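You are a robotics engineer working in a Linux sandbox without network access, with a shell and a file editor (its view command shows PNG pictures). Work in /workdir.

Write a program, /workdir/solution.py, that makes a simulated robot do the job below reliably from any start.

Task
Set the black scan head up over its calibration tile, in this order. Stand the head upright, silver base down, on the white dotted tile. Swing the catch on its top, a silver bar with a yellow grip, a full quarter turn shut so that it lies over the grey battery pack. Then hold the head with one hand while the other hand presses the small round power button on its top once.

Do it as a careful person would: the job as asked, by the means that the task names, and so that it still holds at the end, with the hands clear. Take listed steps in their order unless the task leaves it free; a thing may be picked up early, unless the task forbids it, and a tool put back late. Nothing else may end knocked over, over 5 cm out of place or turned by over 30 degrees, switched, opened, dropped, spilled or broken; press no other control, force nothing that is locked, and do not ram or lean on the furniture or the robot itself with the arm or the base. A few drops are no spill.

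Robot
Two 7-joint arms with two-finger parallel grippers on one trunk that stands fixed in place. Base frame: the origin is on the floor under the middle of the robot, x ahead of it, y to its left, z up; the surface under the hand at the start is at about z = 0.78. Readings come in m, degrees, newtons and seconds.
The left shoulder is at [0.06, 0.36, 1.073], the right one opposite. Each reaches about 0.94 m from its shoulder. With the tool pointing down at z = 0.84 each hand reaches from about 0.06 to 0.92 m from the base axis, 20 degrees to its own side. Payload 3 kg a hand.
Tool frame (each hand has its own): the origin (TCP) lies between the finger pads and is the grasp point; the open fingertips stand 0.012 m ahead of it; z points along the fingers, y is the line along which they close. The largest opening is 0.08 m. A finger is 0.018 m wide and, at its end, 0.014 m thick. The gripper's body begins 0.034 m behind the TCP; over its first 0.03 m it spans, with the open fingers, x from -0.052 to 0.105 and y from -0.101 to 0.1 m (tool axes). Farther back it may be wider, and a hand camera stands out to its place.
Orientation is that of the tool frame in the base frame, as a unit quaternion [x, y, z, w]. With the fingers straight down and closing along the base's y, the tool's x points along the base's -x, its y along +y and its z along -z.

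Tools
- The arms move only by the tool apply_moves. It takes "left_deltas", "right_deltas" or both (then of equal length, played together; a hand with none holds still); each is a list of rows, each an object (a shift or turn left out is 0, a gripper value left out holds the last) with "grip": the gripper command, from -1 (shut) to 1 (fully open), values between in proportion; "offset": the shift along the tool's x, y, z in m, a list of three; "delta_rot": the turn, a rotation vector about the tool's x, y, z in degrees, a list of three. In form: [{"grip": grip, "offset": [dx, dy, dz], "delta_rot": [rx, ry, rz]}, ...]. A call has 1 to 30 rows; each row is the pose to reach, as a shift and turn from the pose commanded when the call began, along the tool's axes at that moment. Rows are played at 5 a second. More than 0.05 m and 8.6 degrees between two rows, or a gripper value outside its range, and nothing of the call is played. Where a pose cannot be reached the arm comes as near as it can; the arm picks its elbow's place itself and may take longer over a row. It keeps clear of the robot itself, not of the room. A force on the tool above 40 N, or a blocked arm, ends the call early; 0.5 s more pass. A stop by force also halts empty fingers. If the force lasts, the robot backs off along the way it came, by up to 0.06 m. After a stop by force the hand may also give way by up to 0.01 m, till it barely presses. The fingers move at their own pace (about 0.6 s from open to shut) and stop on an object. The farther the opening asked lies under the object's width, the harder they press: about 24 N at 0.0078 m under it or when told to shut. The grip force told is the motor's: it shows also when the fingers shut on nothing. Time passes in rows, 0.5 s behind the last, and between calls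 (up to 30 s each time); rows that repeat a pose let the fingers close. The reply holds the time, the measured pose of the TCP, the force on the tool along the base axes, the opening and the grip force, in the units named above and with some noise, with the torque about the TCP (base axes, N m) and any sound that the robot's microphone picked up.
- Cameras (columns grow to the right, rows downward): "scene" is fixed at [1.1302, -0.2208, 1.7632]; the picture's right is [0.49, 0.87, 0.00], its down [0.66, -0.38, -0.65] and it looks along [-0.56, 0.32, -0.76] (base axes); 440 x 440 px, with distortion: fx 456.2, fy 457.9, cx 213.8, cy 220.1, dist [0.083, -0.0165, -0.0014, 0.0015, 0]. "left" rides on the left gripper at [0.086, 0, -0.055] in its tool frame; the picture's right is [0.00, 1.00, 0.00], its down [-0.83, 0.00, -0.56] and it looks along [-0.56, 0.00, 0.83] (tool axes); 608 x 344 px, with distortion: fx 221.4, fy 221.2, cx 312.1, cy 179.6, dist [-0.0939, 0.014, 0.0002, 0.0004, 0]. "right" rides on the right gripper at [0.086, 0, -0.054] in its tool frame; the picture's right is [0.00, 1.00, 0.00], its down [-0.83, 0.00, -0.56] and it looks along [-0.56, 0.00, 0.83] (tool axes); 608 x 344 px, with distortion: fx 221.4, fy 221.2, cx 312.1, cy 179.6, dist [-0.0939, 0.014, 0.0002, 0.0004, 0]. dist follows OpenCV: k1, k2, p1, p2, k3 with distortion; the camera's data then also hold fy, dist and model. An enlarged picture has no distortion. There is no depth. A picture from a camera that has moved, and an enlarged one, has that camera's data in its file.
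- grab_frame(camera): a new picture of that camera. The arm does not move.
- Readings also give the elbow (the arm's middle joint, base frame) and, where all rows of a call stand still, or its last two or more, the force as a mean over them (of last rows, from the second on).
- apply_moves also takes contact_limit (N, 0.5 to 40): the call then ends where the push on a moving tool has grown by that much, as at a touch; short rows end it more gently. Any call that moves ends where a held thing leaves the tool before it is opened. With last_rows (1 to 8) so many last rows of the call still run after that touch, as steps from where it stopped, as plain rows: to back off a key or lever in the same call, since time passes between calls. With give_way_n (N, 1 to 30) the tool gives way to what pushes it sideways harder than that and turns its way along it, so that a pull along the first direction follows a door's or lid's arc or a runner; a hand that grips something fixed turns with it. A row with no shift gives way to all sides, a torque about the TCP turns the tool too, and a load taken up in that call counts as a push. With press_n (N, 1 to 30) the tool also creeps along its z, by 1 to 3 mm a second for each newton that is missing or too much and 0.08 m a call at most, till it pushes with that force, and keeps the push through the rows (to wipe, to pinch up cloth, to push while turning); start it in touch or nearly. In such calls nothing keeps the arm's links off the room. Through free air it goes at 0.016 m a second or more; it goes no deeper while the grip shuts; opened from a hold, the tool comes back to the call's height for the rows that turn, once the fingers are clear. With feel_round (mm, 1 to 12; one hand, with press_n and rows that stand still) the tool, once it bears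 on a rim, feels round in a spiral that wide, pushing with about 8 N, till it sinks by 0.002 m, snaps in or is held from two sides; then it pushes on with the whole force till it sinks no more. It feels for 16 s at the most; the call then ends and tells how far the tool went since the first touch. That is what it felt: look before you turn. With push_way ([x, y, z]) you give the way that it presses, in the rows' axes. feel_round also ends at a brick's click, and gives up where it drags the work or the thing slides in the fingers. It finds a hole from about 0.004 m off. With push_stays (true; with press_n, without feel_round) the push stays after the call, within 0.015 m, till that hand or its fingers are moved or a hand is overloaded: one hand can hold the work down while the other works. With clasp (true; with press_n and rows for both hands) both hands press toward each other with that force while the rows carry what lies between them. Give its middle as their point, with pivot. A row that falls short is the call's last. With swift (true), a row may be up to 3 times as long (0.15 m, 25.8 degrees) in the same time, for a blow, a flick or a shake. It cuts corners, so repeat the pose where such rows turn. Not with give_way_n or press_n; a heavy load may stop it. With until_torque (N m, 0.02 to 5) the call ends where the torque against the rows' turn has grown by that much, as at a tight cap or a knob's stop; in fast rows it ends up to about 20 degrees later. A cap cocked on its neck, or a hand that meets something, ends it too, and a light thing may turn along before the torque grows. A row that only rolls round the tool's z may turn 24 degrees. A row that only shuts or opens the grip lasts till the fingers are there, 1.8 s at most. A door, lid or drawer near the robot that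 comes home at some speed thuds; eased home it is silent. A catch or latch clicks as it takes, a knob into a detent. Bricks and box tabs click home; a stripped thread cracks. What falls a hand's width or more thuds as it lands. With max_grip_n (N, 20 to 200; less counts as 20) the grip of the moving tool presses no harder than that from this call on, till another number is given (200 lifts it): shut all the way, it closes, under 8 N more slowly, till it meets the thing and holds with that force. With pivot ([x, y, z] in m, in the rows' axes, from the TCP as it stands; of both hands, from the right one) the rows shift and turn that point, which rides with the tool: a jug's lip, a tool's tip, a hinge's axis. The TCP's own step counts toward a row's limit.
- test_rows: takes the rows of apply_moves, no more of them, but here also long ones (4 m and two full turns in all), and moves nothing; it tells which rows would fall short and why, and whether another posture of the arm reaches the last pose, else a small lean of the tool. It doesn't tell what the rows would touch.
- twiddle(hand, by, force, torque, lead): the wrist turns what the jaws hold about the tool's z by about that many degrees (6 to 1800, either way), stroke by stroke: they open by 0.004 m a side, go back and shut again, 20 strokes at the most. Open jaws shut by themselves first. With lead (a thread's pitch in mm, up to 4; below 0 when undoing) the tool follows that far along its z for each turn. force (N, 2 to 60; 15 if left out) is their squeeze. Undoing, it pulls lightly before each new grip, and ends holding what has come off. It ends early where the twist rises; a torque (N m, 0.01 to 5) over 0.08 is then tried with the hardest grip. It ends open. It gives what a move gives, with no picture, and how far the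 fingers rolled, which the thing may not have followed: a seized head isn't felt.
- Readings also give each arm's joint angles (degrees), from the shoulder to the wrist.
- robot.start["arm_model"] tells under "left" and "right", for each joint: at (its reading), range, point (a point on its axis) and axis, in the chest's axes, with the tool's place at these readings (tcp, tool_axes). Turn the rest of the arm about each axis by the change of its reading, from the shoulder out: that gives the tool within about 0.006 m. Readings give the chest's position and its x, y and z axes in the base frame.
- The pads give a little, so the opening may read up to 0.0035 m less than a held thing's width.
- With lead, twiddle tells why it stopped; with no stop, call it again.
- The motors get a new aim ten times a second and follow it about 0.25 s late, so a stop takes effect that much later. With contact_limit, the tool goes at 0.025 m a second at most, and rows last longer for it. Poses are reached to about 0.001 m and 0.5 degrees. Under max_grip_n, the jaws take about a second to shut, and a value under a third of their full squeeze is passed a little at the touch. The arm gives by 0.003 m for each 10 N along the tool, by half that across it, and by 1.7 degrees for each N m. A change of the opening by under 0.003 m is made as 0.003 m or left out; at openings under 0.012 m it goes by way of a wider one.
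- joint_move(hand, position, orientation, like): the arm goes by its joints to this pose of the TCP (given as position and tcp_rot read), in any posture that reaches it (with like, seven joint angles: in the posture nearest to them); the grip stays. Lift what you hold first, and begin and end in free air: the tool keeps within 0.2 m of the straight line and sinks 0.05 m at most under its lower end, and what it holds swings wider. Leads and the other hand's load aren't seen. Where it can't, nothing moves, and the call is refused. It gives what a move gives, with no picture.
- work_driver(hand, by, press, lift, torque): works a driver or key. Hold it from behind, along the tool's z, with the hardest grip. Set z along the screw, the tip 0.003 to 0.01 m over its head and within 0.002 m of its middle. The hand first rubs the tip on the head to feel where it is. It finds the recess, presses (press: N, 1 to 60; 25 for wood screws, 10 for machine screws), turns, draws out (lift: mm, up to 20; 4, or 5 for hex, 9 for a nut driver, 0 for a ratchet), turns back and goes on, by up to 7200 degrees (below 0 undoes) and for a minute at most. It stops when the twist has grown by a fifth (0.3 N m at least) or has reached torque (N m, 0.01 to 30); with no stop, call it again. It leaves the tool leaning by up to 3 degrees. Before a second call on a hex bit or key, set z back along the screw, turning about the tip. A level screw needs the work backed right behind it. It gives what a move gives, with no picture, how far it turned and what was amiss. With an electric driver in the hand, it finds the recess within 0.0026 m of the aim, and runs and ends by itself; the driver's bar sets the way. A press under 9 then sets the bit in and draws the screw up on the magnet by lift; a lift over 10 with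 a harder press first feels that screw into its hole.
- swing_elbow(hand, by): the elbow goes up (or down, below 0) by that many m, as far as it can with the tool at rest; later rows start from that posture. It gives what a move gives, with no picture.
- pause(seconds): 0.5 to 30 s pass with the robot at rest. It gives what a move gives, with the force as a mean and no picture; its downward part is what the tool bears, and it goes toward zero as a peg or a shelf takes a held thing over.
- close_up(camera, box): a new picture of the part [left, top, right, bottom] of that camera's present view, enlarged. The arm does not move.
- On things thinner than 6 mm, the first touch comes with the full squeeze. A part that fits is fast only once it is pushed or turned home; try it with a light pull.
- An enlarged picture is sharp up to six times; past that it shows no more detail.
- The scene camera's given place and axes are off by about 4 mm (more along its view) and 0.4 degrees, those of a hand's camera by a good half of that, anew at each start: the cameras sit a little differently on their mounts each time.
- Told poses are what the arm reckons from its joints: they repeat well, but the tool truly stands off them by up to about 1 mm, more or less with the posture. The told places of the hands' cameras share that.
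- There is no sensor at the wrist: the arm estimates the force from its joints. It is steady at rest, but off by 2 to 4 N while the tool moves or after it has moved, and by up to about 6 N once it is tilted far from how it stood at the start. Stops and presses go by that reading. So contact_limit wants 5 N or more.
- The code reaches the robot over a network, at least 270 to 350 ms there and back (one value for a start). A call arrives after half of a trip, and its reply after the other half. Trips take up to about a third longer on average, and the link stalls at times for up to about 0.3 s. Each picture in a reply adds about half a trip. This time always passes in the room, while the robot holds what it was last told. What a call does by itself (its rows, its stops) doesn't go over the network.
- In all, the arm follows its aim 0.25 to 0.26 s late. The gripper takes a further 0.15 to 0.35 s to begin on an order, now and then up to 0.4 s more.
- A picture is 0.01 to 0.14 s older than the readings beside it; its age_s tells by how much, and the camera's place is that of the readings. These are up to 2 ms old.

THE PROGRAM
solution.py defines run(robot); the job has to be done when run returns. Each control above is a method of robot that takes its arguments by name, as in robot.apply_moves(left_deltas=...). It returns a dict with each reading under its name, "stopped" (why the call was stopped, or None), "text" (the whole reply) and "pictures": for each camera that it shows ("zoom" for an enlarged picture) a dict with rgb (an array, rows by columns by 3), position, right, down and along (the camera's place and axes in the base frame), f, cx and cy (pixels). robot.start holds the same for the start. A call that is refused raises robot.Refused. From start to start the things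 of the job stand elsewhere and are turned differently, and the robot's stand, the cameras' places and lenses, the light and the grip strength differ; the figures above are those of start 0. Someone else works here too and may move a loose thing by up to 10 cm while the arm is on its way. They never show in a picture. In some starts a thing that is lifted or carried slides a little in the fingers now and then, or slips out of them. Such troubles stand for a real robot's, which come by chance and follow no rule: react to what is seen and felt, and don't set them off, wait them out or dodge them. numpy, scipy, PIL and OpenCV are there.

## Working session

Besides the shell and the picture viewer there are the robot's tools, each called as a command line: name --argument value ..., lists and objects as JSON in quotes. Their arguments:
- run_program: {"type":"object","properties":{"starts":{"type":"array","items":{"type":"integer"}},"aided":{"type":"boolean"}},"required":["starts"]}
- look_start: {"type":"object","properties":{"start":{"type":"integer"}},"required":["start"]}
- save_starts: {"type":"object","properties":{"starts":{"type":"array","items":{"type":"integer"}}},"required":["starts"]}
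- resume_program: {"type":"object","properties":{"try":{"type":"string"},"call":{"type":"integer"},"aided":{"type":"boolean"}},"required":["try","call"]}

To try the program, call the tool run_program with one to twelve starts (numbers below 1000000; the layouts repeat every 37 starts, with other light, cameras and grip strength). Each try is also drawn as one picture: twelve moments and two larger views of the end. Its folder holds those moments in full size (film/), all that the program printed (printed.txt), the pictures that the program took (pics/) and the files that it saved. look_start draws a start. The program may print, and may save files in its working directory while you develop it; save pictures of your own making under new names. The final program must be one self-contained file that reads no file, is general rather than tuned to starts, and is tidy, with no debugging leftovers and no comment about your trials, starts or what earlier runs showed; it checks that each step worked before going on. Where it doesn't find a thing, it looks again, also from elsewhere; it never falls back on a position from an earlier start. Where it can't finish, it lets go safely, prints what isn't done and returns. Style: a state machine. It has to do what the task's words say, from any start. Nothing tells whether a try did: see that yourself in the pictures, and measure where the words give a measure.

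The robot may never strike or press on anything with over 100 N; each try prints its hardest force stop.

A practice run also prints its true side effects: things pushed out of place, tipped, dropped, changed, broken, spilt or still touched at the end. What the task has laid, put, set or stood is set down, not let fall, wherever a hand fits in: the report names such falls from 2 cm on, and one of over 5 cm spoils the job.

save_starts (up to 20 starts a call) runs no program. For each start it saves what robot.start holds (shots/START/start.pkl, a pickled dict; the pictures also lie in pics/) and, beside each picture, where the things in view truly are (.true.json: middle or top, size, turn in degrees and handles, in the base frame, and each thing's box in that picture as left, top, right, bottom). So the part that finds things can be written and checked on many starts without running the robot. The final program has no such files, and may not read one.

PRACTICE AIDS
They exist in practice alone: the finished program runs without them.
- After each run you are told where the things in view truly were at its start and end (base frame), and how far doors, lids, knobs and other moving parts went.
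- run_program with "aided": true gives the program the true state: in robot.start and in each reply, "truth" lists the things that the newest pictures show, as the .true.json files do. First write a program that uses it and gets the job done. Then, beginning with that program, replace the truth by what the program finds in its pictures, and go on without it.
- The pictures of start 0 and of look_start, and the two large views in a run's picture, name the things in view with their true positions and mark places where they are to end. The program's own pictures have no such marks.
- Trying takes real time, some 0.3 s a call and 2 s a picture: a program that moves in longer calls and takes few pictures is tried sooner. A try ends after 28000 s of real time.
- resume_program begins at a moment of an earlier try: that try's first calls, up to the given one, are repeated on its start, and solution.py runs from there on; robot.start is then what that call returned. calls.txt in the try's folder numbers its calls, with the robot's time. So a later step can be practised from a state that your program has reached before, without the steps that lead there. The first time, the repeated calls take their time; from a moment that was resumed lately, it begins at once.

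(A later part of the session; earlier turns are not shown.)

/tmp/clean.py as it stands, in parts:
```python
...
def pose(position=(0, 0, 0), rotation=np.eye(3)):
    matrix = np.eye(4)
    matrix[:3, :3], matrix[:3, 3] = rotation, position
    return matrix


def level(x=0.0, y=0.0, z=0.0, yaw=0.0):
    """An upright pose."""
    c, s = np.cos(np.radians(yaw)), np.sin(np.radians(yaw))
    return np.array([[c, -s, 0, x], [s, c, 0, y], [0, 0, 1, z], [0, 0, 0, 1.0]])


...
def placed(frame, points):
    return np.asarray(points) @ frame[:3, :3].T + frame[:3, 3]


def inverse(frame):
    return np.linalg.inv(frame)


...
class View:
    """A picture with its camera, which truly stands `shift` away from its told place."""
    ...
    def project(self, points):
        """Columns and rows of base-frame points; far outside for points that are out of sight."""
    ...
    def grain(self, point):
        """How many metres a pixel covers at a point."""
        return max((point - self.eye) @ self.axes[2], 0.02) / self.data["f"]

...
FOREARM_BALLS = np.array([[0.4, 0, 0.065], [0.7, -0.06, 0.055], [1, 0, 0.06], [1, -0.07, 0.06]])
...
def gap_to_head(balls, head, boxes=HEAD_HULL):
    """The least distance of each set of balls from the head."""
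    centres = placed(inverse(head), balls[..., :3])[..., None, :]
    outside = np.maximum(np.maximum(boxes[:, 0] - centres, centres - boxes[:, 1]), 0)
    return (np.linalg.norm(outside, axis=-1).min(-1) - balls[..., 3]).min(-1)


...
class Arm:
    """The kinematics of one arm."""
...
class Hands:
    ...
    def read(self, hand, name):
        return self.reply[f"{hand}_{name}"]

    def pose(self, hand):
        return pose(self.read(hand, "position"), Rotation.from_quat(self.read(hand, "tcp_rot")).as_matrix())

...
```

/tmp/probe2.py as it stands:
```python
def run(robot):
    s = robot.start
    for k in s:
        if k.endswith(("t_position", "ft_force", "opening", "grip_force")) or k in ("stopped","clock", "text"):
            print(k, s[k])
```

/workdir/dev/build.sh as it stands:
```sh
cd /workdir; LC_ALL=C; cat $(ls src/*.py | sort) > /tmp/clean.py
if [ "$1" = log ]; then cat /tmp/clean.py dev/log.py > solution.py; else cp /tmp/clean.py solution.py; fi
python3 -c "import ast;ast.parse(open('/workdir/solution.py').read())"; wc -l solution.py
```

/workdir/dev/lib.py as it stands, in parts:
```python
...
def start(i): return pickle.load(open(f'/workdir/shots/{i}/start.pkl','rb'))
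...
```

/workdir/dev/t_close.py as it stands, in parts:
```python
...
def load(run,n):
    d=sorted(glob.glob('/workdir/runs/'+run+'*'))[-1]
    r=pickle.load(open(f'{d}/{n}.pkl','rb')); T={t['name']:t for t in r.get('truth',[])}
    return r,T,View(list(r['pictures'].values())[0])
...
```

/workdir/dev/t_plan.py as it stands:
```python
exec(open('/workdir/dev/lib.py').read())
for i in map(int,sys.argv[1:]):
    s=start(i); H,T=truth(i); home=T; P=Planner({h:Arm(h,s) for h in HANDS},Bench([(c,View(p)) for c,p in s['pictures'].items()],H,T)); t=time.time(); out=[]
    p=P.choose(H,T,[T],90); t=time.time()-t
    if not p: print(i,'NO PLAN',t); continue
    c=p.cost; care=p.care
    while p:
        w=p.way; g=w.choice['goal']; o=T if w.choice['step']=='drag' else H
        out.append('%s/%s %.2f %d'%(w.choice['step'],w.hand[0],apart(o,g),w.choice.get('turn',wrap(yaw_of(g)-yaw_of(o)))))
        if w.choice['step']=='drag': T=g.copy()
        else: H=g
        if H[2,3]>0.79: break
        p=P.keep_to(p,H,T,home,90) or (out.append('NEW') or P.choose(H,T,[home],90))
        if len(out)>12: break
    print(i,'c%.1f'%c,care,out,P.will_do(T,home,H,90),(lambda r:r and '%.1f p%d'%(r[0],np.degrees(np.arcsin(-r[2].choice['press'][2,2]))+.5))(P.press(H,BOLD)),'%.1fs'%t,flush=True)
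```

resume_program --try "066_start353" --call 30

```text
start 353: the program ran to its end; ended at 63 s after 0 calls; force stops 0; side effects: calibration tile is still touched; picture: runs/073_start353/film.png
truly, at the start (base frame, m): black scan head middle [0.628, -0.065, 0.868], turned 31.0 degrees; calibration tile middle [0.931, -0.084, 0.788], turned -77.0 degrees; pack catch lever middle [0.635, -0.075, 0.964], turned to 90.0 degrees (shut 0.0, open 90.0); scan head power button middle [0.66, -0.024, 0.923], slid to -0.0 (shut 0.0, open 0.002); battery pack middle [0.595, -0.085, 0.939], turned 31.0 degrees
truly, at the end (base frame, m): black scan head middle [0.565, -0.061, 0.868], turned 57.0 degrees; calibration tile middle [0.903, -0.091, 0.788], turned -79.0 degrees; pack catch lever middle [0.577, -0.066, 0.964], turned to 90.0 degrees (shut 0.0, open 90.0); scan head power button middle [0.576, -0.01, 0.923], slid to -0.0 (shut 0.0, open 0.002); red thread cap middle [1.036, -0.16, 0.796], turned -141.0 degrees; welded bracket middle [1.068, -0.134, 0.815], turned -141.0 degrees; marker pen middle [0.707, -0.354, 0.789], turned 147.0 degrees; large go gauge pin middle [0.866, -0.414, 0.817], turned 135.0 degrees; large no-go gauge pin middle [0.829, -0.451, 0.817], turned 155.0 degrees; emergency stop button middle [1.206, -0.237, 0.87], slid to 0.0 (shut 0.0, open 0.008); battery pack middle [0.545, -0.093, 0.939], turned 57.0 degrees; medium go gauge pin middle [0.791, -0.489, 0.817], turned 175.0 degrees; wire brush middle [0.612, -0.407, 0.8], turned 139.0 degrees; small go gauge pin middle [0.753, -0.527, 0.817], turned -165.0 degrees; far clamp lever middle [1.233, -0.337, 0.858], turned to 0.0 degrees (shut 0.0, open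 90.0)
truly, parts that move: pack catch lever turns from 0 (shut) to 90 (open) degrees: 90 at the start, 90 to 90 on the way, 90 at the end; scan head power button slides from 0 (shut) to 2 (open) mm: -0 at the start, -0 to -0 on the way, -0 at the end; emergency stop button slides from 0 (shut) to 8 (open) mm: 0 at the start, 0 to 0 on the way, 0 at the end; far clamp lever turns from 0 (shut) to 90 (open) degrees: 0 at the start, 0 to 0 on the way, 0 at the end; near clamp lever turns from 0 (shut) to 90 (open) degrees: 0 at the start, 0 to 0 on the way, 0 at the end
stopped None
text clock: 62.7
left_position: [0.4196, 0.3599, 1.2936]
left_tcp_rot: [0.345, 0.924, -0.057, 0.153]
left_ft_force: [-0.2, -0.7, 0.6]
left_wrist_torque: [0.2, 0.09, 0.12]
left_opening: 0.0801
left_grip_force: 0.0
left_joint angles: [-4.3, -42.2, -1.9, 128.4, 12.4, 80.9, -47.4]
left_elbow: [-0.0909, 0.351, 1.3621]
right_position: [0.8738, -0.1328, 0.8108]
right_tcp_rot: [0.915, -0.14, 0.376, 0.054]
right_ft_force: [5.8, 1.7, 16.3]
right_wrist_torque: [0.0, 0.33, -0.11]
right_opening: 0.0
right_grip_force: 0.0
right_joint angles: [26.2, 66.0, -16.2, 65.8, -43.8, 18.6, -100.2]
right_elbow: [0.3579, -0.2388, 1.1289]
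right joints allow a turn about the tool's z of: [270.0, -110.0]
chest position: [-0.0004, 0.0, 1.0731]
chest axes: [[1.0, 0.0, 0.0003], [0.0, 1.0, -0.0001], [-0.0003, 0.0001, 1.0]]
hardest press of base, trunk or arm so far: 34 N
stops so far: 1, the hardest at 40 N
clock 62.7
left_position [0.4196, 0.3599, 1.2936]
left_ft_force [-0.2, -0.7, 0.6]
left_opening 0.0801
left_grip_force 0.0
right_position [0.8738, -0.1328, 0.8108]
right_ft_force [5.8, 1.7, 16.3]
right_opening 0.0
right_grip_force 0.0
```

resume_program --try "066_start353" --call 46

```text
start 353: the program ran to its end; ended at 87 s after 0 calls; force stops 0; side effects: calibration tile was pushed out of place; calibration tile is still touched; picture: runs/074_start353/film.png
truly, at the start (base frame, m): black scan head middle [0.628, -0.065, 0.868], turned 31.0 degrees; calibration tile middle [0.931, -0.084, 0.788], turned -77.0 degrees; pack catch lever middle [0.635, -0.075, 0.964], turned to 90.0 degrees (shut 0.0, open 90.0); scan head power button middle [0.66, -0.024, 0.923], slid to -0.0 (shut 0.0, open 0.002); battery pack middle [0.595, -0.085, 0.939], turned 31.0 degrees
truly, at the end (base frame, m): black scan head middle [0.563, -0.061, 0.868], turned 54.0 degrees; calibration tile middle [0.873, -0.101, 0.788], turned -82.0 degrees; pack catch lever middle [0.574, -0.067, 0.964], turned to 90.0 degrees (shut 0.0, open 90.0); scan head power button middle [0.576, -0.011, 0.923], slid to -0.0 (shut 0.0, open 0.002); red thread cap middle [1.036, -0.16, 0.796], turned -141.0 degrees; welded bracket middle [1.068, -0.134, 0.815], turned -141.0 degrees; marker pen middle [0.707, -0.354, 0.789], turned 147.0 degrees; large go gauge pin middle [0.866, -0.414, 0.817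], turned 135.0 degrees; large no-go gauge pin middle [0.829, -0.451, 0.817], turned 155.0 degrees; battery pack middle [0.541, -0.092, 0.939], turned 53.0 degrees; emergency stop button middle [1.206, -0.237, 0.87], slid to 0.0 (shut 0.0, open 0.008); medium go gauge pin middle [0.791, -0.489, 0.817], turned 175.0 degrees; wire brush middle [0.612, -0.407, 0.8], turned 139.0 degrees; far clamp lever middle [1.233, -0.337, 0.858], turned to 0.0 degrees (shut 0.0, open 90.0); small go gauge pin middle [0.753, -0.527, 0.817], turned -165.0 degrees
truly, parts that move: pack catch lever turns from 0 (shut) to 90 (open) degrees: 90 at the start, 90 to 90 on the way, 90 at the end; scan head power button slides from 0 (shut) to 2 (open) mm: -0 at the start, -0 to -0 on the way, -0 at the end; emergency stop button slides from 0 (shut) to 8 (open) mm: 0 at the start, 0 to 0 on the way, 0 at the end; far clamp lever turns from 0 (shut) to 90 (open) degrees: 0 at the start, 0 to 0 on the way, 0 at the end; near clamp lever turns from 0 (shut) to 90 (open) degrees: 0 at the start, 0 to 0 on the way, 0 at the end
stopped None
text clock: 86.5
left_position: [0.4194, 0.3599, 1.2937]
left_tcp_rot: [0.345, 0.924, -0.056, 0.153]
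left_ft_force: [-0.4, -0.4, 0.1]
left_mean force: [-0.55, -0.12, 0.02]
left_wrist_torque: [0.13, 0.11, 0.11]
left_opening: 0.0801
left_grip_force: 0.1
left_joint angles: [-4.3, -42.2, -1.9, 128.4, 12.4, 80.9, -47.3]
left_elbow: [-0.091, 0.3511, 1.362]
right_position: [0.8756, -0.1009, 0.811]
right_tcp_rot: [0.953, 0.149, 0.26, -0.041]
right_ft_force: [2.7, -0.7, 7.9]
right_mean force: [-1.97, -2.65, 11.39]
right_wrist_torque: [-0.01, 0.37, 0.19]
right_opening: 0.052
right_grip_force: 0.0
right_joint angles: [5.2, 69.7, 19.2, 59.5, -32.3, 24.1, -164.1]
right_elbow: [0.3798, -0.3039, 1.11]
right joints allow a turn about the tool's z of: [320.0, -50.0]
chest position: [-0.0005, -0.0001, 1.0731]
chest axes: [[1.0, 0.0, 0.0005], [0.0, 1.0, 0.0], [-0.0005, 0.0, 1.0]]
hardest press of base, trunk or arm so far: 34 N
stops so far: 1, the hardest at 40 N
clock 86.5
left_position [0.4194, 0.3599, 1.2937]
left_ft_force [-0.4, -0.4, 0.1]
left_opening 0.0801
left_grip_force 0.1
right_position [0.8756, -0.1009, 0.811]
right_ft_force [2.7, -0.7, 7.9]
right_opening 0.052
right_grip_force 0.0
```

```bash
cd /workdir && cp solution.py /tmp/probe2.py; sh dev/build.sh; md5sum solution.py
```

```text
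1759 solution.py
90ab94423c12c2a6ba2ccfaf6f0119a9  solution.py
```

View /workdir/runs/072_start353/film.png

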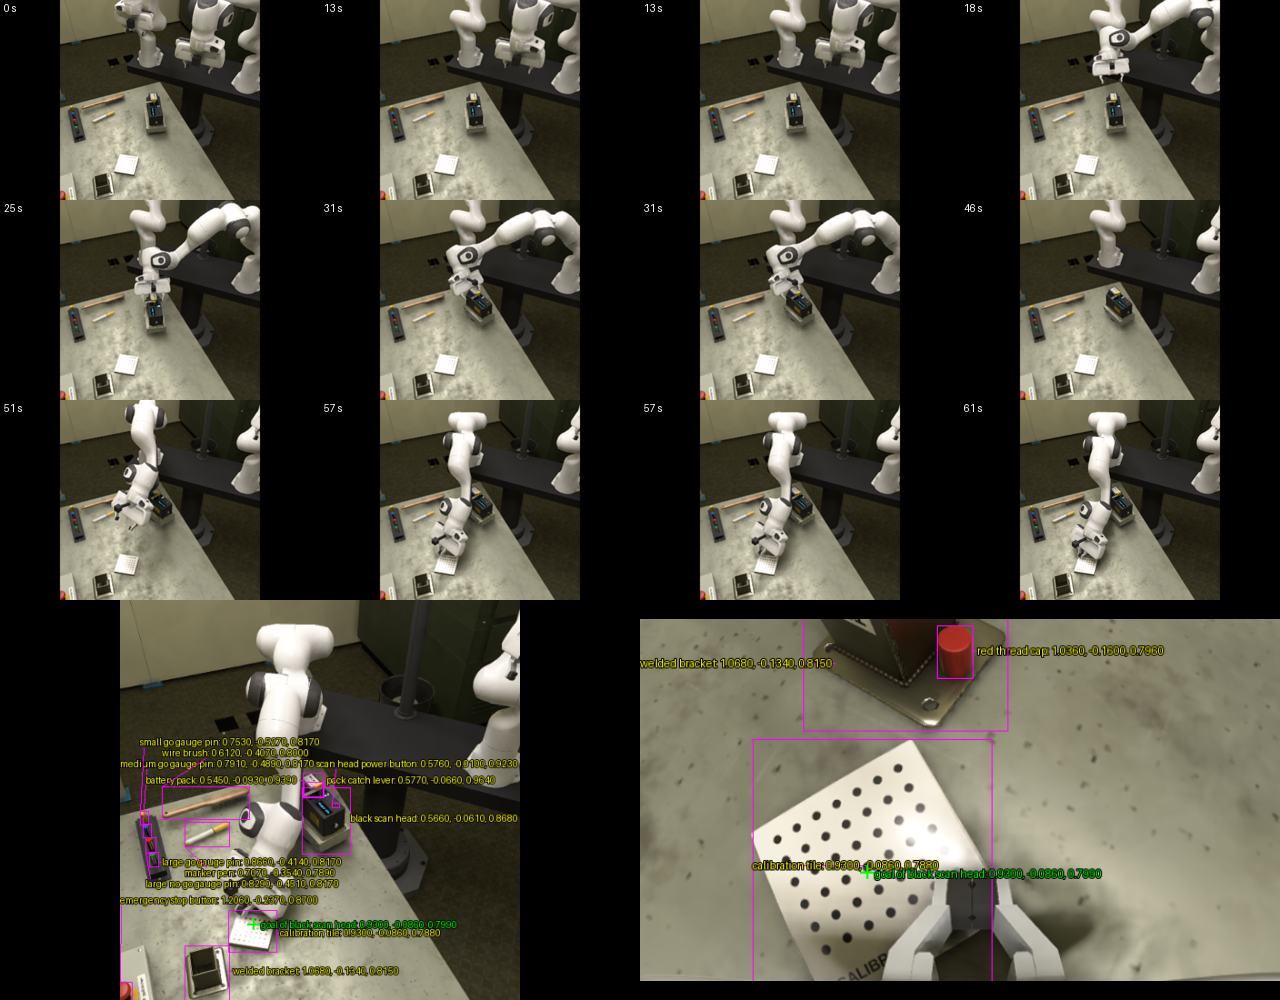

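```bash
cd /workdir && cat dev/build.sh; ls dev; cat dev/plans.sh; grep -l "hardest press" -r runs --include=printed.txt | head
```

```text
cd /workdir; LC_ALL=C; cat $(ls src/*.py | sort) > /tmp/clean.py
if [ "$1" = log ]; then cat /tmp/clean.py dev/log.py > solution.py; else cp /tmp/clean.py solution.py; fi
python3 -c "import ast;ast.parse(open('/workdir/solution.py').read())"; wc -l solution.py
base.py
build.sh
cat.py
ed.py
ends.py
ex1.py
ex10.py
ex11.py
ex2.py
ex20.py
ex21.py
ex22.py
ex23.py
ex24.py
ex25.py
ex26.py
ex27.py
ex28.py
ex29.py
ex3.py
ex30.py
ex31.py
ex32.py
ex33.py
ex4.py
ex5.py
ex6.py
ex7.py
ex8.py
ex9.py
fault.py
faults.sh
force_turn.py
hist.py
l0.png
lib.py
log.py
mc_lib.py
moves.py
ortho.py
plans.sh
raw.py
s0.png
s1.png
s2.png
sheet.py
sheet2.py
sum.py
summ.py
t_251.py
t_bench.py
t_bench2.py
t_close.py
t_coarse.py
t_diag.py
t_dist.py
t_drags.py
t_fine.py
t_fing.py
t_fk.py
t_force.py
t_hang.py
t_heads.py
t_ik.py
t_l3.py
t_lean.py
t_lean0.py
t_lean1.py
t_lean2.py
t_lean3.py
t_lit.py
t_mc.py
t_mn.py
t_none.py
t_over.py
t_plan.py
t_res.py
t_sh.py
t_speck.py
t_tile.py
t_up0.py
t_why.py
t_wide.py
t_wide2.py
t_wide3.py
t_wide4.py
t_wide5.py
t_wide6.py
v.png
v1.png
v1.py
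v2.py
v3.py
cd /workdir; seq 0 ${1:-36} | OMP_NUM_THREADS=1 OPENBLAS_NUM_THREADS=1 xargs -P 2 -n 5 python3 dev/t_plan.py | sort -n | tr -d "[]'," | sed 's/ True//'
runs/072_start353/printed.txt
runs/073_start353/printed.txt
runs/074_start353/printed.txt
```

```bash
cd /workdir && cat dev/log.py; cat dev/lib.py; cat dev/t_plan.py; sed -n 1,60p src/b_vision.py
```

```text
# ---- dev logging (aided runs only)
import pickle, time
class _Spy:
    def __init__(s,robot): s.r=robot; s.T={}; s.start=robot.start; s.Refused=robot.Refused; s.n=0; s.pics=[]; s.calls=0; s.eat(robot.start)
    def eat(s,r):
        for t in r.get('truth',[]): s.T[t['name']]=t
        if r.get('pictures') and r is not s.start:
            s.n+=1; pickle.dump(r,open('p%03d.pkl'%s.calls,'wb'))
        return r
    def __getattr__(s,n):
        def f(**k):
            s.calls+=1; r=s.eat(getattr(s.r,n)(**k)); s.watch(n,k,r); return r
        return f
    def watch(s,n,k,r):
        if 'left_joint angles' not in r or n=='test_rows': return
        J=s.J; s.raw.write('%d %s %s stopped=%s\n'%(s.calls,n,{a:(len(b) if a.endswith('deltas') else b) for a,b in k.items() if a not in('position','orientation','push_way','like')},r['stopped']))
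        for h in HANDS:
            if h+'_deltas' in k or k.get('hand')==h:
                s.raw.write('    %s\n'%[(a,r[h+'_'+a]) for a in ('position','ft_force','opening','grip_force','joint angles')]+''.join('    '+l+'\n' for l in r['text'].splitlines() if l.startswith('heard'))); s.raw.flush()
                arm=J.arms[h]; T=np.eye(4); F=[]
                for j in range(7):
                    R=Rotation.from_rotvec(arm.axes[j]*np.radians(r[h+'_joint angles'][j]-arm.at[j])).as_matrix(); T=T@pose(arm.points[j]-R@arm.points[j],R); F.append(T)
                e=placed(F[3],arm.elbow); B=np.c_[e+FOREARM_BALLS[:,:2]@[placed(F[4],arm.wrist)-e,F[4][:3,:3]@arm.axes[5]],FOREARM_BALLS[:,2]]
                if J.head is not None and not J.carrier and J.head_known and gap_to_head(B,J.head)<0.03: s.L('  NEAR forearm',h,'%.3f'%gap_to_head(B,J.head))
                if (B[:,2]-B[:,3]).min()<.85: s.L('  LOW forearm',h,'%.3f'%(B[:,2]-B[:,3]).min())
    def H(s):
        h=s.T['black scan head']; return level(*h['centre'][:2],h['foot_top_z'][0],h['yaw'])@level(-.0025)
    def U(s):
        t=s.T['calibration tile']; return level(*t['centre'][:2],.78,t['yaw'])
def _e(A,B):
    D=inverse(B)@A; return '%.0f,%.0f,%.0f %.1f'%(*(D[:3,3]*1e3),yaw_of(D))
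def run(robot):
    S=_Spy(robot); aided='truth' in robot.start; log=open('log.txt','w'); t0=time.time()
    def L(*a): print(S.calls,*a,file=log,flush=True)
    J=Job(S); S.J=J; S.L=L; S.raw=open('raw.txt','w'); eh,et=J.eyes.head,J.eyes.tile
    def head(c,*a):
        r=eh(c,*a); L('  head',c,r and ('d%.2f'%r.distance,_e(r.pose,S.H()) if aided else r.pose[:3,3].round(3),'tilt %.0f'%tilt_of(r.pose),r.angle,r.lit),aided and (S.T['black scan head']['tilt'],S.T['pack catch lever']['now'])); return r
    def tile(c,*a):
        r=et(c,*a); L('  tile',c,r and ('d%.2f'%r.distance,_e(r.pose,S.U()) if aided else r.pose[:3,3].round(3))); return r
    J.eyes.head,J.eyes.tile=head,tile
    rg=J.regard_grip
    def regard(h):
        g=J.grip; r=rg(h); H=J.hands.pose(h)@inverse(J.grip); L('  held',J.grip is not g,(J.grip[:3,3]*1e3).round(1),'tilt %.1f'%tilt_of(H),aided and (_e(H@pose((0,0,.088))@pose((0,0,0),H[:3,:3].T@level(yaw=yaw_of(H))[:3,:3])@pose((0,0,-.088)),S.H()),S.T['black scan head']['tilt']),J.hands.read(h,'grip_force')); return r
    J.regard_grip=regard
    def wrapstate(n):
        f=getattr(J,n)
        def g():
            if n!='decide': L(n,(J.plan.way.hand,J.plan.care) if J.plan and n[:4] in('carr','slid','drag') else '','t=%.0f real %.0f'%(J.hands.reply['clock'],time.time()-t0))
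            try: return f()
            except Trouble as e: L('  TROUBLE',e); raise
        g.__name__=n; setattr(J,n,g)
    for n in 'survey decide carry_head slide_head drag_tile shut_catch press_button push_tile recover'.split(): wrapstate(n)
    J.run()
    if aided: L('END head-tile',_e(S.H(),S.U()),'tile-home',_e(S.U(),J.home),'real %.0f'%(time.time()-t0))
import pickle,json,sys,time,glob,os
exec(''.join(open(f).read() for f in sorted(glob.glob('/workdir/src/*.py'))))
def start(i): return pickle.load(open(f'/workdir/shots/{i}/start.pkl','rb'))
def truth(i):
    T={}
    for c in ['scene','left','right']:
        for t in json.load(open(f'/workdir/shots/{i}/pics/000_{c}.true.json'))['things']: T[t['name']]=t
    h=T['black scan head'];t=T['calibration tile']
    return level(*h['centre'][:2],h['foot_top_z'][0],h['yaw'])@level(-.0025),level(*t['centre'][:2],t['foot_top_z'][0],t['yaw'])
exec(open('/workdir/dev/lib.py').read())
for i in map(int,sys.argv[1:]):
    s=start(i); H,T=truth(i); home=T; P=Planner({h:Arm(h,s) for h in HANDS},Bench([(c,View(p)) for c,p in s['pictures'].items()],H,T)); t=time.time(); out=[]
    p=P.choose(H,T,[T],90); t=time.time()-t
    if not p: print(i,'NO PLAN',t); continue
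    c=p.cost; care=p.care
    while p:
        w=p.way; g=w.choice['goal']; o=T if w.choice['step']=='drag' else H
        out.append('%s/%s %.2f %d'%(w.choice['step'],w.hand[0],apart(o,g),w.choice.get('turn',wrap(yaw_of(g)-yaw_of(o)))))
        if w.choice['step']=='drag': T=g.copy()
        else: H=g
        if H[2,3]>0.79: break
        p=P.keep_to(p,H,T,home,90) or (out.append('NEW') or P.choose(H,T,[home],90))
        if len(out)>12: break
    print(i,'c%.1f'%c,care,out,P.will_do(T,home,H,90),(lambda r:r and '%.1f p%d'%(r[0],np.degrees(np.arcsin(-r[2].choice['press'][2,2]))+.5))(P.press(H,BOLD)),'%.1fs'%t,flush=True)

# ---------------------------------------------------------------- the look of the head and the tile

def rectangle_edges(x0, x1, y0, y1, z, bright_inside):
    """Points on a level rectangle (mm), each with the direction in which it gets darker."""
    xs, ys = np.arange(x0 + 2, x1 - 1, 2.0), np.arange(y0 + 2, y1 - 1, 2.0)
    sides = [(grid(xs, y0, z), -90), (grid(xs, y1, z), 90), (grid(x0, ys, z), 180), (grid(x1, ys, z), 0)]
    sign = 1 if bright_inside else -1
    return np.vstack([np.hstack([points, np.tile(sign * unit(out), (len(points), 1))])
                      for points, out in sides])


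def line_edges(start, end, count):
    """Points on a level line (mm) that has its dark side on the left."""
    points = np.linspace([*start, 0], [*end, 0], count)
    return np.hstack([points * MM, np.tile(unit(bearing(points[-1] - points[0]) + 90), (count, 1))])


def circle_edges(x, y, z, radius, bright_inside, count):
    out = np.array([unit(angle) for angle in np.arange(count) * 360 / count])
    return np.hstack([(np.array([x, y, z]) + out * radius) * MM, out if bright_inside else -out])


TOP_CENTRE = np.array([10, 0, 140]) * MM
LABEL_CENTRE = np.array([-38.2, 0, 176]) * MM
LABEL_EDGES = rectangle_edges(-61.4, -15.0, -15.2, 15.2, 176, True)
DISPLAY_EDGES = rectangle_edges(13.7, 70, -24.3, -2.6, 142.2, False)
HEAD_EDGES = np.vstack([LABEL_EDGES, DISPLAY_EDGES[DISPLAY_EDGES[:, 0] < 69 * MM],
                        circle_edges(5.2, 18, 142.5, 2.8, True, 8), circle_edges(5.2, 27, 142.5, 2.8, True, 8)])
HEAD_WHITE = grid(np.arange(-56, -19, 6), np.arange(-11, 12, 5.5), 176)
HEAD_DARK = np.vstack([grid(np.arange(-60, -14, 7), [-19.5, 19.5], 176), grid([-65, -11], [-12, 0, 12], 176),
                       grid(np.arange(20, 69, 8), [-30, 2, 32], 142), grid([22, 32, 66], [10, 18, 25], 142),
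                       grid(np.arange(-66, -10, 9), [-32, 32], 140)])
HEAD_CYAN = grid(np.arange(19, 66, 3), [-15, -12], 142)
HEAD_YELLOW = grid([2, 6], [-2, 2], 197)
HEAD_BOXES = np.array([[[-30, -30, 0], [30, 30, 21]], [[-70, -52, 21], [78, 52, 60]],
                       [[-74, -36, 60], [74, 36, 141]], [[-68, -22, 141], [-5, 22, 175]]]) * MM
HEAD_HULL = np.array([[[-81, -54, 0], [84, 54, 66]], [[-74, -36, 66], [84, 36, 143]],
                      [[-68, -25, 143], [-3, 25, 181]], [[-16, -20, 143], [11, 7, 198]]]) * MM
CATCH_BOXES = np.array([[[-50, -5, 177], [7, 5, 181]], [[-19, -4.5, 181], [7, 4.5, 197]]]) * MM
DISPLAY = grid(np.arange(17, 68, 1.5), np.arange(-18, -8, 1.5), 142)

TILE_DOTS = grid(np.arange(-36, 37, 12), np.arange(-23, 38, 12), 16)
TILE_RIM = rectangle_edges(-49.3, 49.3, -49.3, 49.3, 16, True)[::2]
TILE_EDGES = np.vstack([circle_edges(*dot / MM, 2.3, False, 4) for dot in TILE_DOTS])
TILE_LOOKALIKES = np.array([level(*(shift + [0, MM]), 0, yaw) @ level(0, -MM)
                            for shift in grid(*[np.arange(-24, 25, 12)] * 2) for yaw in range(0, 360, 90)])

PAD_PLANE = pose((9 * MM, 0, 0), np.roll(np.eye(3), 1, 0))
PAD_OUTLINE = np.vstack([line_edges((40.5, -14.3), (47, -7.5), 10), line_edges((49.4, -4.5), (49.4, 7), 12),
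                         line_edges((47, 8.6), (41, 8.6), 5)])
PAD_EDGES = np.vstack([PAD_OUTLINE, PAD_OUTLINE * [-1, 1, 1, -1, 1, 1]])


def catch_frame(head, angle):
    """The frame of the catch, which lies along -x when shut (0) and along -y when open (90)."""
    return head @ level(*PIVOT, angle)


def tile_picture(cell, blur):
```

```bash
cd /workdir && cat > dev/t_fore.py <<'EOF'
exec(open('/workdir/dev/lib.py').read())
s=start(20)
arm=Arm('right',s)
print(arm.at, arm.range, sep='\n'); print(arm.points.round(4)); print(arm.axes.round(3)); print(arm.upper, arm.lower)
d=arm.wrist-arm.elbow; print('along axis5', d@arm.axes[4], 'off', np.linalg.norm(d-(d@arm.axes[4])*arm.axes[4]))
def fk(arm,q):
    T=np.eye(4);F=[]
    for j in range(7):
        R=Rotation.from_rotvec(arm.axes[j]*np.radians(q[j]-arm.at[j])).as_matrix(); T=T@pose(arm.points[j]-R@arm.points[j],R); F.append(T)
    return F
for q,H in (([21.9, 74.2, -11.0, 50.0, -39.2, 25.1, -109.2],(0.566,-0.061,58)),([26.2, 66.0, -16.2, 65.8, -43.8, 18.6, -100.2],(.565,-.061,57)),([5.2, 69.7, 19.2, 59.5, -32.3, 24.1, -164.1],(.563,-.061,54))):
    F=fk(arm,q); H=level(H[0],H[1],.78,H[2])@level(-.0025)
    e=placed(F[3],arm.elbow); w=placed(F[4],arm.wrist); hinge=F[4][:3,:3]@arm.axes[5]; ax=F[4][:3,:3]@arm.axes[4]
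    B=np.c_[e+FOREARM_BALLS[:,:2]@[w-e,hinge],FOREARM_BALLS[:,2]]
    print('elbow',e.round(3),'wrist',w.round(3),'hinge',hinge.round(2),'axis',ax.round(2),'tcp',(F[6]@inverse(arm.to_rest))[:3,3].round(3))
    print(' old gaps',[round(float(gap_to_head(b[None],H)),3) for b in B])
    N=np.array([[0,.03,.05],[0,.082,.05],[-.22,0,.05],[-.26,0,.055],[-.18,.052,.04],[-.14,.08,.03],[-.11,.085,.03],[-.08,.09,.03],[-.05,.095,.03]])
    sg=np.sign(d@arm.axes[4])
    B=np.c_[w+N[:,:2]@[ax*sg,-hinge],N[:,2]]
    print(' new gaps',[round(float(gap_to_head(b[None],H)),3) for b in B])
EOF
python3 dev/t_fore.py
```

```text
[ 5.97  1.75  4.91 89.32 -0.15 88.94 10.86]
[[-164.  164.]
 [ -99.   99.]
 [-164.  164.]
 [   6.  174.]
 [-164.  164.]
 [ -33.  179.]
 [-209.  119.]]
[[ 0.0601 -0.3601  1.0731]
 [ 0.0601 -0.3601  1.0731]
 [ 0.0697 -0.3591  1.389 ]
 [ 0.1507 -0.3435  1.3864]
 [ 0.5293 -0.271   1.4617]
 [ 0.5293 -0.271   1.4617]
 [ 0.6157 -0.2544  1.3547]]
[[ 0.     0.     1.   ]
 [-0.104  0.995  0.   ]
 [ 0.03   0.003  1.   ]
 [-0.189  0.982  0.003]
 [ 0.982  0.189 -0.019]
 [-0.189  0.982  0.   ]
 [-0.     0.    -1.   ]]
0.32655904519703643 0.39276494242740145
along axis5 0.38401998 off 0.08249538502494833
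elbow [ 0.369 -0.253  1.081] wrist [ 0.722 -0.161  0.938] hinge [-0.55  0.52 -0.66] axis [ 0.82  0.17 -0.55] tcp [ 0.905 -0.129  0.81 ]
 old gaps [0.046, 0.089, 0.09, 0.15]
 new gaps [0.125, 0.171, 0.067, 0.09, 0.108, 0.143, 0.152, 0.166, 0.181]
elbow [ 0.358 -0.239  1.129] wrist [ 0.699 -0.17   0.946] hinge [-0.62  0.38 -0.69] axis [ 0.77  0.09 -0.63] tcp [ 0.874 -0.133  0.81 ]
 old gaps [0.069, 0.088, 0.077, 0.139]
 new gaps [0.113, 0.16, 0.088, 0.114, 0.12, 0.148, 0.152, 0.161, 0.173]
elbow [ 0.38  -0.304  1.11 ] wrist [ 0.714 -0.178  0.946] hinge [-0.52  0.84 -0.14] axis [ 0.73  0.35 -0.59] tcp [ 0.876 -0.101  0.81 ]
 old gaps [0.084, 0.119, 0.096, 0.161]
 new gaps [0.134, 0.182, 0.118, 0.14, 0.153, 0.181, 0.185, 0.193, 0.202]
```

```bash
cd /workdir && cat > solution.py <<'EOF'
import pickle
def run(robot):
    out=[robot.start]
    out.append(robot.close_up(camera="scene", box=[60,20,320,340]))
    out.append(robot.grab_frame(camera="left"))
    pickle.dump(out,open('o.pkl','wb'))
EOF
sed -n 60,130p src/b_vision.py
```

```text
def tile_picture(cell, blur):
    """The tile seen from above on a greyer ground, rows along y."""
    y, x = np.mgrid[-72:72.1:0.5, -72:72.1:0.5]
    picture = np.where(np.maximum(abs(x), abs(y)) < 49.5, 1.0, 0.7)
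    for dot in TILE_DOTS / MM:
        picture[np.hypot(x - dot[0], y - dot[1]) < 2.3] = 0.15
    picture[(abs(x) < 38) & (abs(y + 39.5) < 2.5)] = 0.65
    picture = ndimage.gaussian_filter(picture, blur / MM / 0.5)
    every = round(cell / MM / 0.5)
    first = (len(picture) // 2) % every
    return picture[first::every, first::every].astype(np.float32)


def hidden(points, eye, frame, boxes):
    """Which points the boxes (corners in the given frame) hide from the eye."""
    start = placed(inverse(frame), points)[:, None]
    ray = placed(inverse(frame), eye) - start + 1e-9
    first, second = (boxes[:, 0] - start) / ray, (boxes[:, 1] - start) / ray
    enter, leave = np.minimum(first, second).max(-1), np.maximum(first, second).min(-1)
    return ((leave > np.maximum(enter, 0)) & (enter < 1)).any(-1)


# ---------------------------------------------------------------- pictures

class View:
    """A picture with its camera, which truly stands `shift` away from its told place."""

    def __init__(self, picture, shift=0.0):
        self.data, self.shift = picture, shift
        self.eye = np.asarray(picture["position"], float) + shift
        self.axes = np.array([picture["right"], picture["down"], picture["along"]], float)
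        self.rgb = picture["rgb"].astype(np.float32)
        self.grey = self.rgb.mean(-1)
        self.height, self.width = self.grey.shape

    def project(self, points):
        """Columns and rows of base-frame points; far outside for points that are out of sight."""
        local = (points - self.eye) @ self.axes.T
        depth = np.maximum(local[..., 2], 1e-3)
        x, y = local[..., 0] / depth, local[..., 1] / depth
        r2 = x * x + y * y
        k1, k2, p1, p2, k3 = self.data.get("dist", np.zeros(5))
        bend = np.minimum(r2, 4.0)
        scale = 1 + bend * (k1 + bend * (k2 + bend * k3))
        x, y = (x * scale + 2 * p1 * x * y + p2 * (bend + 2 * x * x),
                y * scale + 2 * p2 * x * y + p1 * (bend + 2 * y * y))
        pixels = np.stack([self.data["cx"] + self.data["f"] * x,
                           self.data["cy"] + self.data.get("fy", self.data["f"]) * y], -1) - 0.5
        return np.where((r2 < 4)[..., None] & (local[..., 2:] > 1e-3), pixels, -1e4)

    def shows(self, points, border=1):
        pixels = self.project(points)
        return ((pixels >= border) & (pixels < np.array([self.width, self.height]) - 1 - border)).all(-1)

    def sample(self, image, points):
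        """The image's values at an array of rows of points; NaN outside the picture."""
        return cv2.remap(image, self.project(points).astype(np.float32), None, cv2.INTER_LINEAR,
                         borderValue=(np.nan,) * 4)

    def grain(self, point):
        """How many metres a pixel covers at a point."""
        return max((point - self.eye) @ self.axes[2], 0.02) / self.data["f"]

    def distance(self, frame):
        return float(np.linalg.norm(frame[:3, 3] - self.eye))

    def box(self, point, radius):
        """The part of the picture round a point, or None if the point is out of sight."""
        if not self.shows(point, 3):
            return None
        half = max(radius / self.grain(point), self.height / 12) * np.array([self.width / self.height, 1])
```

resume_program --try "066_start353" --call 29 --aided true

```text
start 353: the program ran to its end; ended at 62 s after 2 calls; force stops 0; side effects: calibration tile is still touched; picture: runs/075_start353/film.png
truly, at the start (base frame, m): black scan head middle [0.628, -0.065, 0.868], turned 31.0 degrees; calibration tile middle [0.931, -0.084, 0.788], turned -77.0 degrees; pack catch lever middle [0.635, -0.075, 0.964], turned to 90.0 degrees (shut 0.0, open 90.0); scan head power button middle [0.66, -0.024, 0.923], slid to -0.0 (shut 0.0, open 0.002); battery pack middle [0.595, -0.085, 0.939], turned 31.0 degrees
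truly, at the end (base frame, m): black scan head middle [0.566, -0.061, 0.868], turned 58.0 degrees; calibration tile middle [0.93, -0.086, 0.788], turned -76.0 degrees; pack catch lever middle [0.577, -0.066, 0.964], turned to 90.0 degrees (shut 0.0, open 90.0); scan head power button middle [0.576, -0.01, 0.923], slid to -0.0 (shut 0.0, open 0.002); red thread cap middle [1.036, -0.16, 0.796], turned -141.0 degrees; welded bracket middle [1.068, -0.134, 0.815], turned -141.0 degrees; large go gauge pin middle [0.866, -0.414, 0.817], turned 135.0 degrees; marker pen middle [0.707, -0.354, 0.789], turned 147.0 degrees; emergency stop button middle [1.206, -0.237, 0.87], slid to 0.0 (shut 0.0, open 0.008); large no-go gauge pin middle [0.829, -0.451, 0.817], turned 155.0 degrees; medium go gauge pin middle [0.791, -0.489, 0.817], turned 175.0 degrees; battery pack middle [0.545, -0.093, 0.939], turned 57.0 degrees; far clamp lever middle [1.233, -0.337, 0.858], turned to 0.0 degrees (shut 0.0, open 90.0); wire brush middle [0.612, -0.407, 0.8], turned 139.0 degrees; small go gauge pin middle [0.753, -0.527, 0.817], turned -165.0 degrees; near clamp lever middle [1.307, -0.263, 0.858], turned to 0.0 degrees (shut 0.0, open 90.0)
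truly, parts that move: pack catch lever turns from 0 (shut) to 90 (open) degrees: 90 at the start, 90 to 90 on the way, 90 at the end; scan head power button slides from 0 (shut) to 2 (open) mm: -0 at the start, -0 to -0 on the way, -0 at the end; emergency stop button slides from 0 (shut) to 8 (open) mm: 0 at the start, 0 to 0 on the way, 0 at the end; far clamp lever turns from 0 (shut) to 90 (open) degrees: 0 at the start, 0 to 0 on the way, 0 at the end; near clamp lever turns from 0 (shut) to 90 (open) degrees: 0 at the start, 0 to 0 on the way, 0 at the end
```

```bash
cd /workdir && sh dev/build.sh; md5sum solution.py; ls runs | tail -2
```

```text
1759 solution.py
90ab94423c12c2a6ba2ccfaf6f0119a9  solution.py
074_start353
075_start353
```

```bash
cd /workdir && cat > dev/t_fore2.py <<'EOF'
exec(open('/workdir/dev/lib.py').read())
o=pickle.load(open('/workdir/runs/075_start353/o.pkl','rb'))
arm=Arm('right',start(20))
def fk(arm,q):
    T=np.eye(4);F=[]
    for j in range(7):
        R=Rotation.from_rotvec(arm.axes[j]*np.radians(q[j]-arm.at[j])).as_matrix(); T=T@pose(arm.points[j]-R@arm.points[j],R); F.append(T)
    return F
q=o[0]['right_joint angles']; F=fk(arm,q)
e=placed(F[3],arm.elbow); w=placed(F[4],arm.wrist); hinge=F[4][:3,:3]@arm.axes[5]; ax=F[4][:3,:3]@arm.axes[4]
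B=np.c_[e+FOREARM_BALLS[:,:2]@[w-e,hinge],FOREARM_BALLS[:,2]]
N=np.array([[0,.03,.05],[0,.082,.05],[-.22,0,.05],[-.26,0,.055],[-.18,.052,.04],[-.14,.08,.03],[-.11,.085,.03],[-.08,.09,.03],[-.05,.095,.03]])
B2=np.c_[w+N[:,:2]@[ax,hinge],N[:,2]]
ims=[]
for v in (View(o[1]['pictures']['zoom']),View(o[2]['pictures']['left'])):
    im=v.rgb[...,::-1].astype(np.uint8).copy(); k=800/im.shape[0]; im=cv2.resize(im,None,fx=k,fy=k)
    for BB,c in ((B,(0,0,255)),(B2,(0,255,0))):
        for b in BB:
            p=v.project(b[None,:3])[0]*k; cv2.circle(im,tuple(p.astype(int)),int(b[3]/v.grain(b[:3])*k),c,1)
    ims.append(im)
cv2.imwrite('/workdir/dev/v.png',np.hstack(ims))
H=level(0.566,-0.061,.78,58)@level(-.0025)
print([round(float(gap_to_head(b[None],H)),3) for b in B2])
EOF
python3 dev/t_fore2.py
```

```text
[0.077, 0.03, 0.067, 0.09, 0.011, -0.013, -0.002, 0.004, 0.019]
```

View /workdir/dev/v.png

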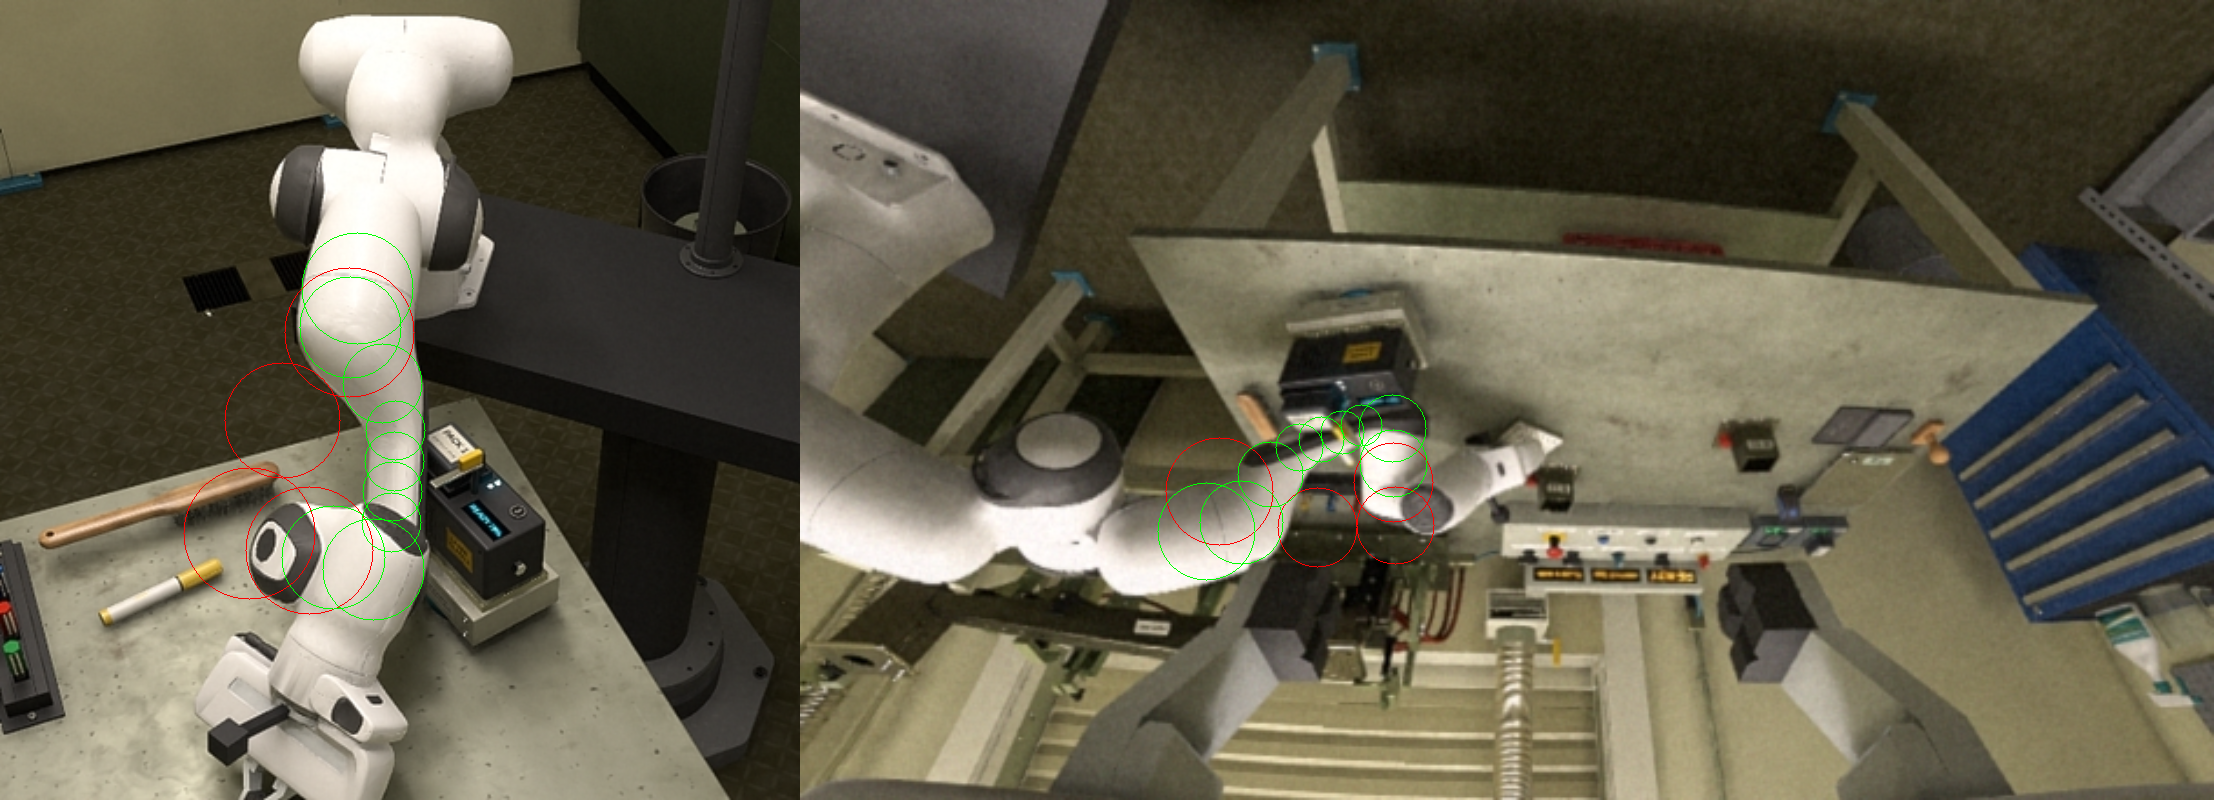

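```bash
cd /workdir && sh dev/plans.sh > /tmp/plans_old.txt; cat /tmp/plans_old.txt; cat dev/ed.py; cat dev/t_mc.py; cat dev/mc_lib.py
```

```text
0 c4.3 1.0 drag/l 0.12 0 carry/l 0.41 4 1.0 p40 2.0s
1 c0.8 1.0 carry/l 0.29 118 0.5 p40 1.7s
2 c6.1 1.0 carry/l 0.08 -30 drag/l 0.18 10 carry/l 0.29 64 1.0 p30 4.0s
3 c7.2 1.0 carry/l 0.32 30 drag/l 0.54 0 carry/l 0.20 -88 0.7 p40 7.3s
4 c6.0 1.0 slide/l 0.19 60 drag/l 0.15 -20 carry/l 0.28 51 0.6 p30 6.0s
5 c8.6 1.0 carry/l 0.13 -30 NEW drag/l 0.06 0 NEW drag/l 0.18 10 carry/l 0.27 3 0.7 p30 4.1s
6 c4.1 1.0 drag/l 0.09 -10 carry/l 0.45 104 0.7 p40 1.4s
7 c1.0 1.0 carry/r 0.29 -18 0.5 p40 1.7s
8 c1.6 1.0 carry/l 0.21 56 1.0 p40 0.6s
9 c0.9 1.0 carry/l 0.27 56 0.5 p30 1.6s
10 c0.8 1.0 carry/l 0.22 19 0.5 p30 2.2s
11 c1.2 1.0 carry/r 0.28 20 0.5 p40 1.1s
12 c4.5 1.0 drag/l 0.12 -9 carry/l 0.25 127 0.5 p40 6.2s
13 c2.1 1.0 carry/r 0.06 60 carry/l 0.36 -106 0.5 p40 7.7s
14 c3.2 1.0 drag/l 0.03 0 carry/r 0.20 -5 0.6 p40 2.1s
15 c4.0 1.0 carry/r 0.12 -30 drag/l 0.03 0 carry/l 0.24 14 0.8 p40 8.8s
16 c5.1 1.0 drag/l 0.30 -20 carry/r 0.25 60 0.7 p30 4.4s
17 c2.6 1.0 drag/r 0.03 0 carry/l 0.29 81 0.8 p40 2.6s
18 c2.5 1.0 drag/l 0.03 0 carry/r 0.43 20 0.5 p40 7.0s
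19 c0.9 1.0 carry/l 0.22 71 0.5 p40 1.7s
20 c7.9 1.0 slide/l 0.06 30 NEW drag/r 0.06 0 NEW drag/r 0.15 10 carry/r 0.20 -125 0.8 p40 12.9s
21 c5.4 1.0 drag/l 0.12 -19 carry/r 0.24 -22 0.5 p40 6.3s
22 c3.1 1.0 slide/l 0.19 0 carry/r 0.23 -30 0.5 p40 13.7s
23 c7.2 1.0 slide/l 0.22 0 drag/l 0.15 -20 carry/r 0.26 119 0.6 p40 9.1s
24 c2.7 1.0 drag/l 0.03 0 carry/l 0.28 150 0.7 p40 2.0s
25 c2.6 1.0 drag/l 0.03 0 carry/l 0.28 46 0.7 p40 1.9s
26 c6.0 1.0 carry/l 0.12 0 drag/l 0.30 10 carry/r 0.23 -35 0.6 p30 6.8s
27 c2.8 1.0 slide/r 0.13 30 carry/l 0.32 6 0.8 p40 5.0s
28 c2.4 1.0 drag/l 0.03 0 carry/l 0.28 132 0.6 p40 4.3s
29 c5.2 1.0 drag/l 0.21 20 carry/l 0.53 212 0.9 p40 2.1s
30 c5.2 1.0 drag/l 0.27 -10 carry/r 0.21 1 1.0 p40 5.3s
31 c7.9 1.0 carry/l 0.30 90 drag/l 0.24 -20 carry/l 0.26 -70 1.6 p30 5.6s
32 c7.1 1.0 carry/r 0.08 60 drag/l 0.21 9 carry/l 0.45 60 0.9 p30 3.7s
33 c5.9 1.0 carry/r 0.13 -120 drag/l 0.15 0 carry/l 0.31 -32 0.7 p30 9.0s
34 c2.4 1.0 drag/l 0.03 0 carry/l 0.28 23 0.7 p40 3.0s
35 c0.9 1.0 carry/r 0.19 -25 0.6 p40 2.6s
36 c4.7 1.0 drag/r 0.09 -20 carry/l 0.23 82 0.6 p40 6.6s
def sub(f,a,b):
    f='/workdir/'+f; s=open(f).read(); assert s.count(a)==1,(f,s.count(a),a); open(f,'w').write(s.replace(a,b))
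def between(f,a,b,new):
    f='/workdir/'+f; s=open(f).read(); i=s.index(a); j=s.index(b,i) if b else len(s); open(f,'w').write(s[:i]+new+s[j:])
exec(open('/workdir/dev/mc_lib.py').read())
if os.environ.get('OLD'): exec(open('/tmp/d_plan_pre.py').read())
for k in map(int,sys.argv[1:]):
    P,H,T=case(k); i=k%37; home=T; t=time.time(); out=[]
    p=P.choose(H,T,[T],90); t=time.time()-t
    if not p: print(k,i,'NOPLAN',flush=True); continue
    care=p.care
    for _ in range(14):
        w=p.way; g=w.choice['goal']
        out.append(w.choice['step'][0])
        if w.choice['step']=='drag': T=g.copy()
        else: H=g
        if H[2,3]>0.79: break
        p=P.keep_to(p,H,T,home,90) or P.choose(H,T,[home],90)
        if not p: out.append('LOST'); break
        care=min(care,p.care)
    print(k,i,care,''.join(out),P.will_do(T,home,H,90),flush=True)
exec(open('/workdir/dev/lib.py').read())
def case(k):
    i=k%37; rng=np.random.default_rng(k)
    s=start(i); H0,T0=truth(i); A={h:Arm(h,s) for h in HANDS}; B=Bench([(c,View(p)) for c,p in s['pictures'].items()],H0,T0)
    near=lambda F:min(np.linalg.norm(F[:2,3]-a.shoulder[:2]) for a in A.values())
    gap=lambda F:gaps_to_line(B.not_bare,F,F).min()
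    while True:
        H=moved(H0,[*rng.uniform(-.04,.04,2),0])@level(yaw=rng.uniform(0,360)); T=moved(T0,[*rng.uniform(-.04,.04,2),0])@level(yaw=rng.uniform(0,360))
        if near(H)<=.9 and near(T)<=.925 and apart(H,T)>.175 and gap(H)>min(.09,gap(H0)-.005) and gap(T)>min(.08,gap(T0)-.005): return Planner(A,B),H,T
```

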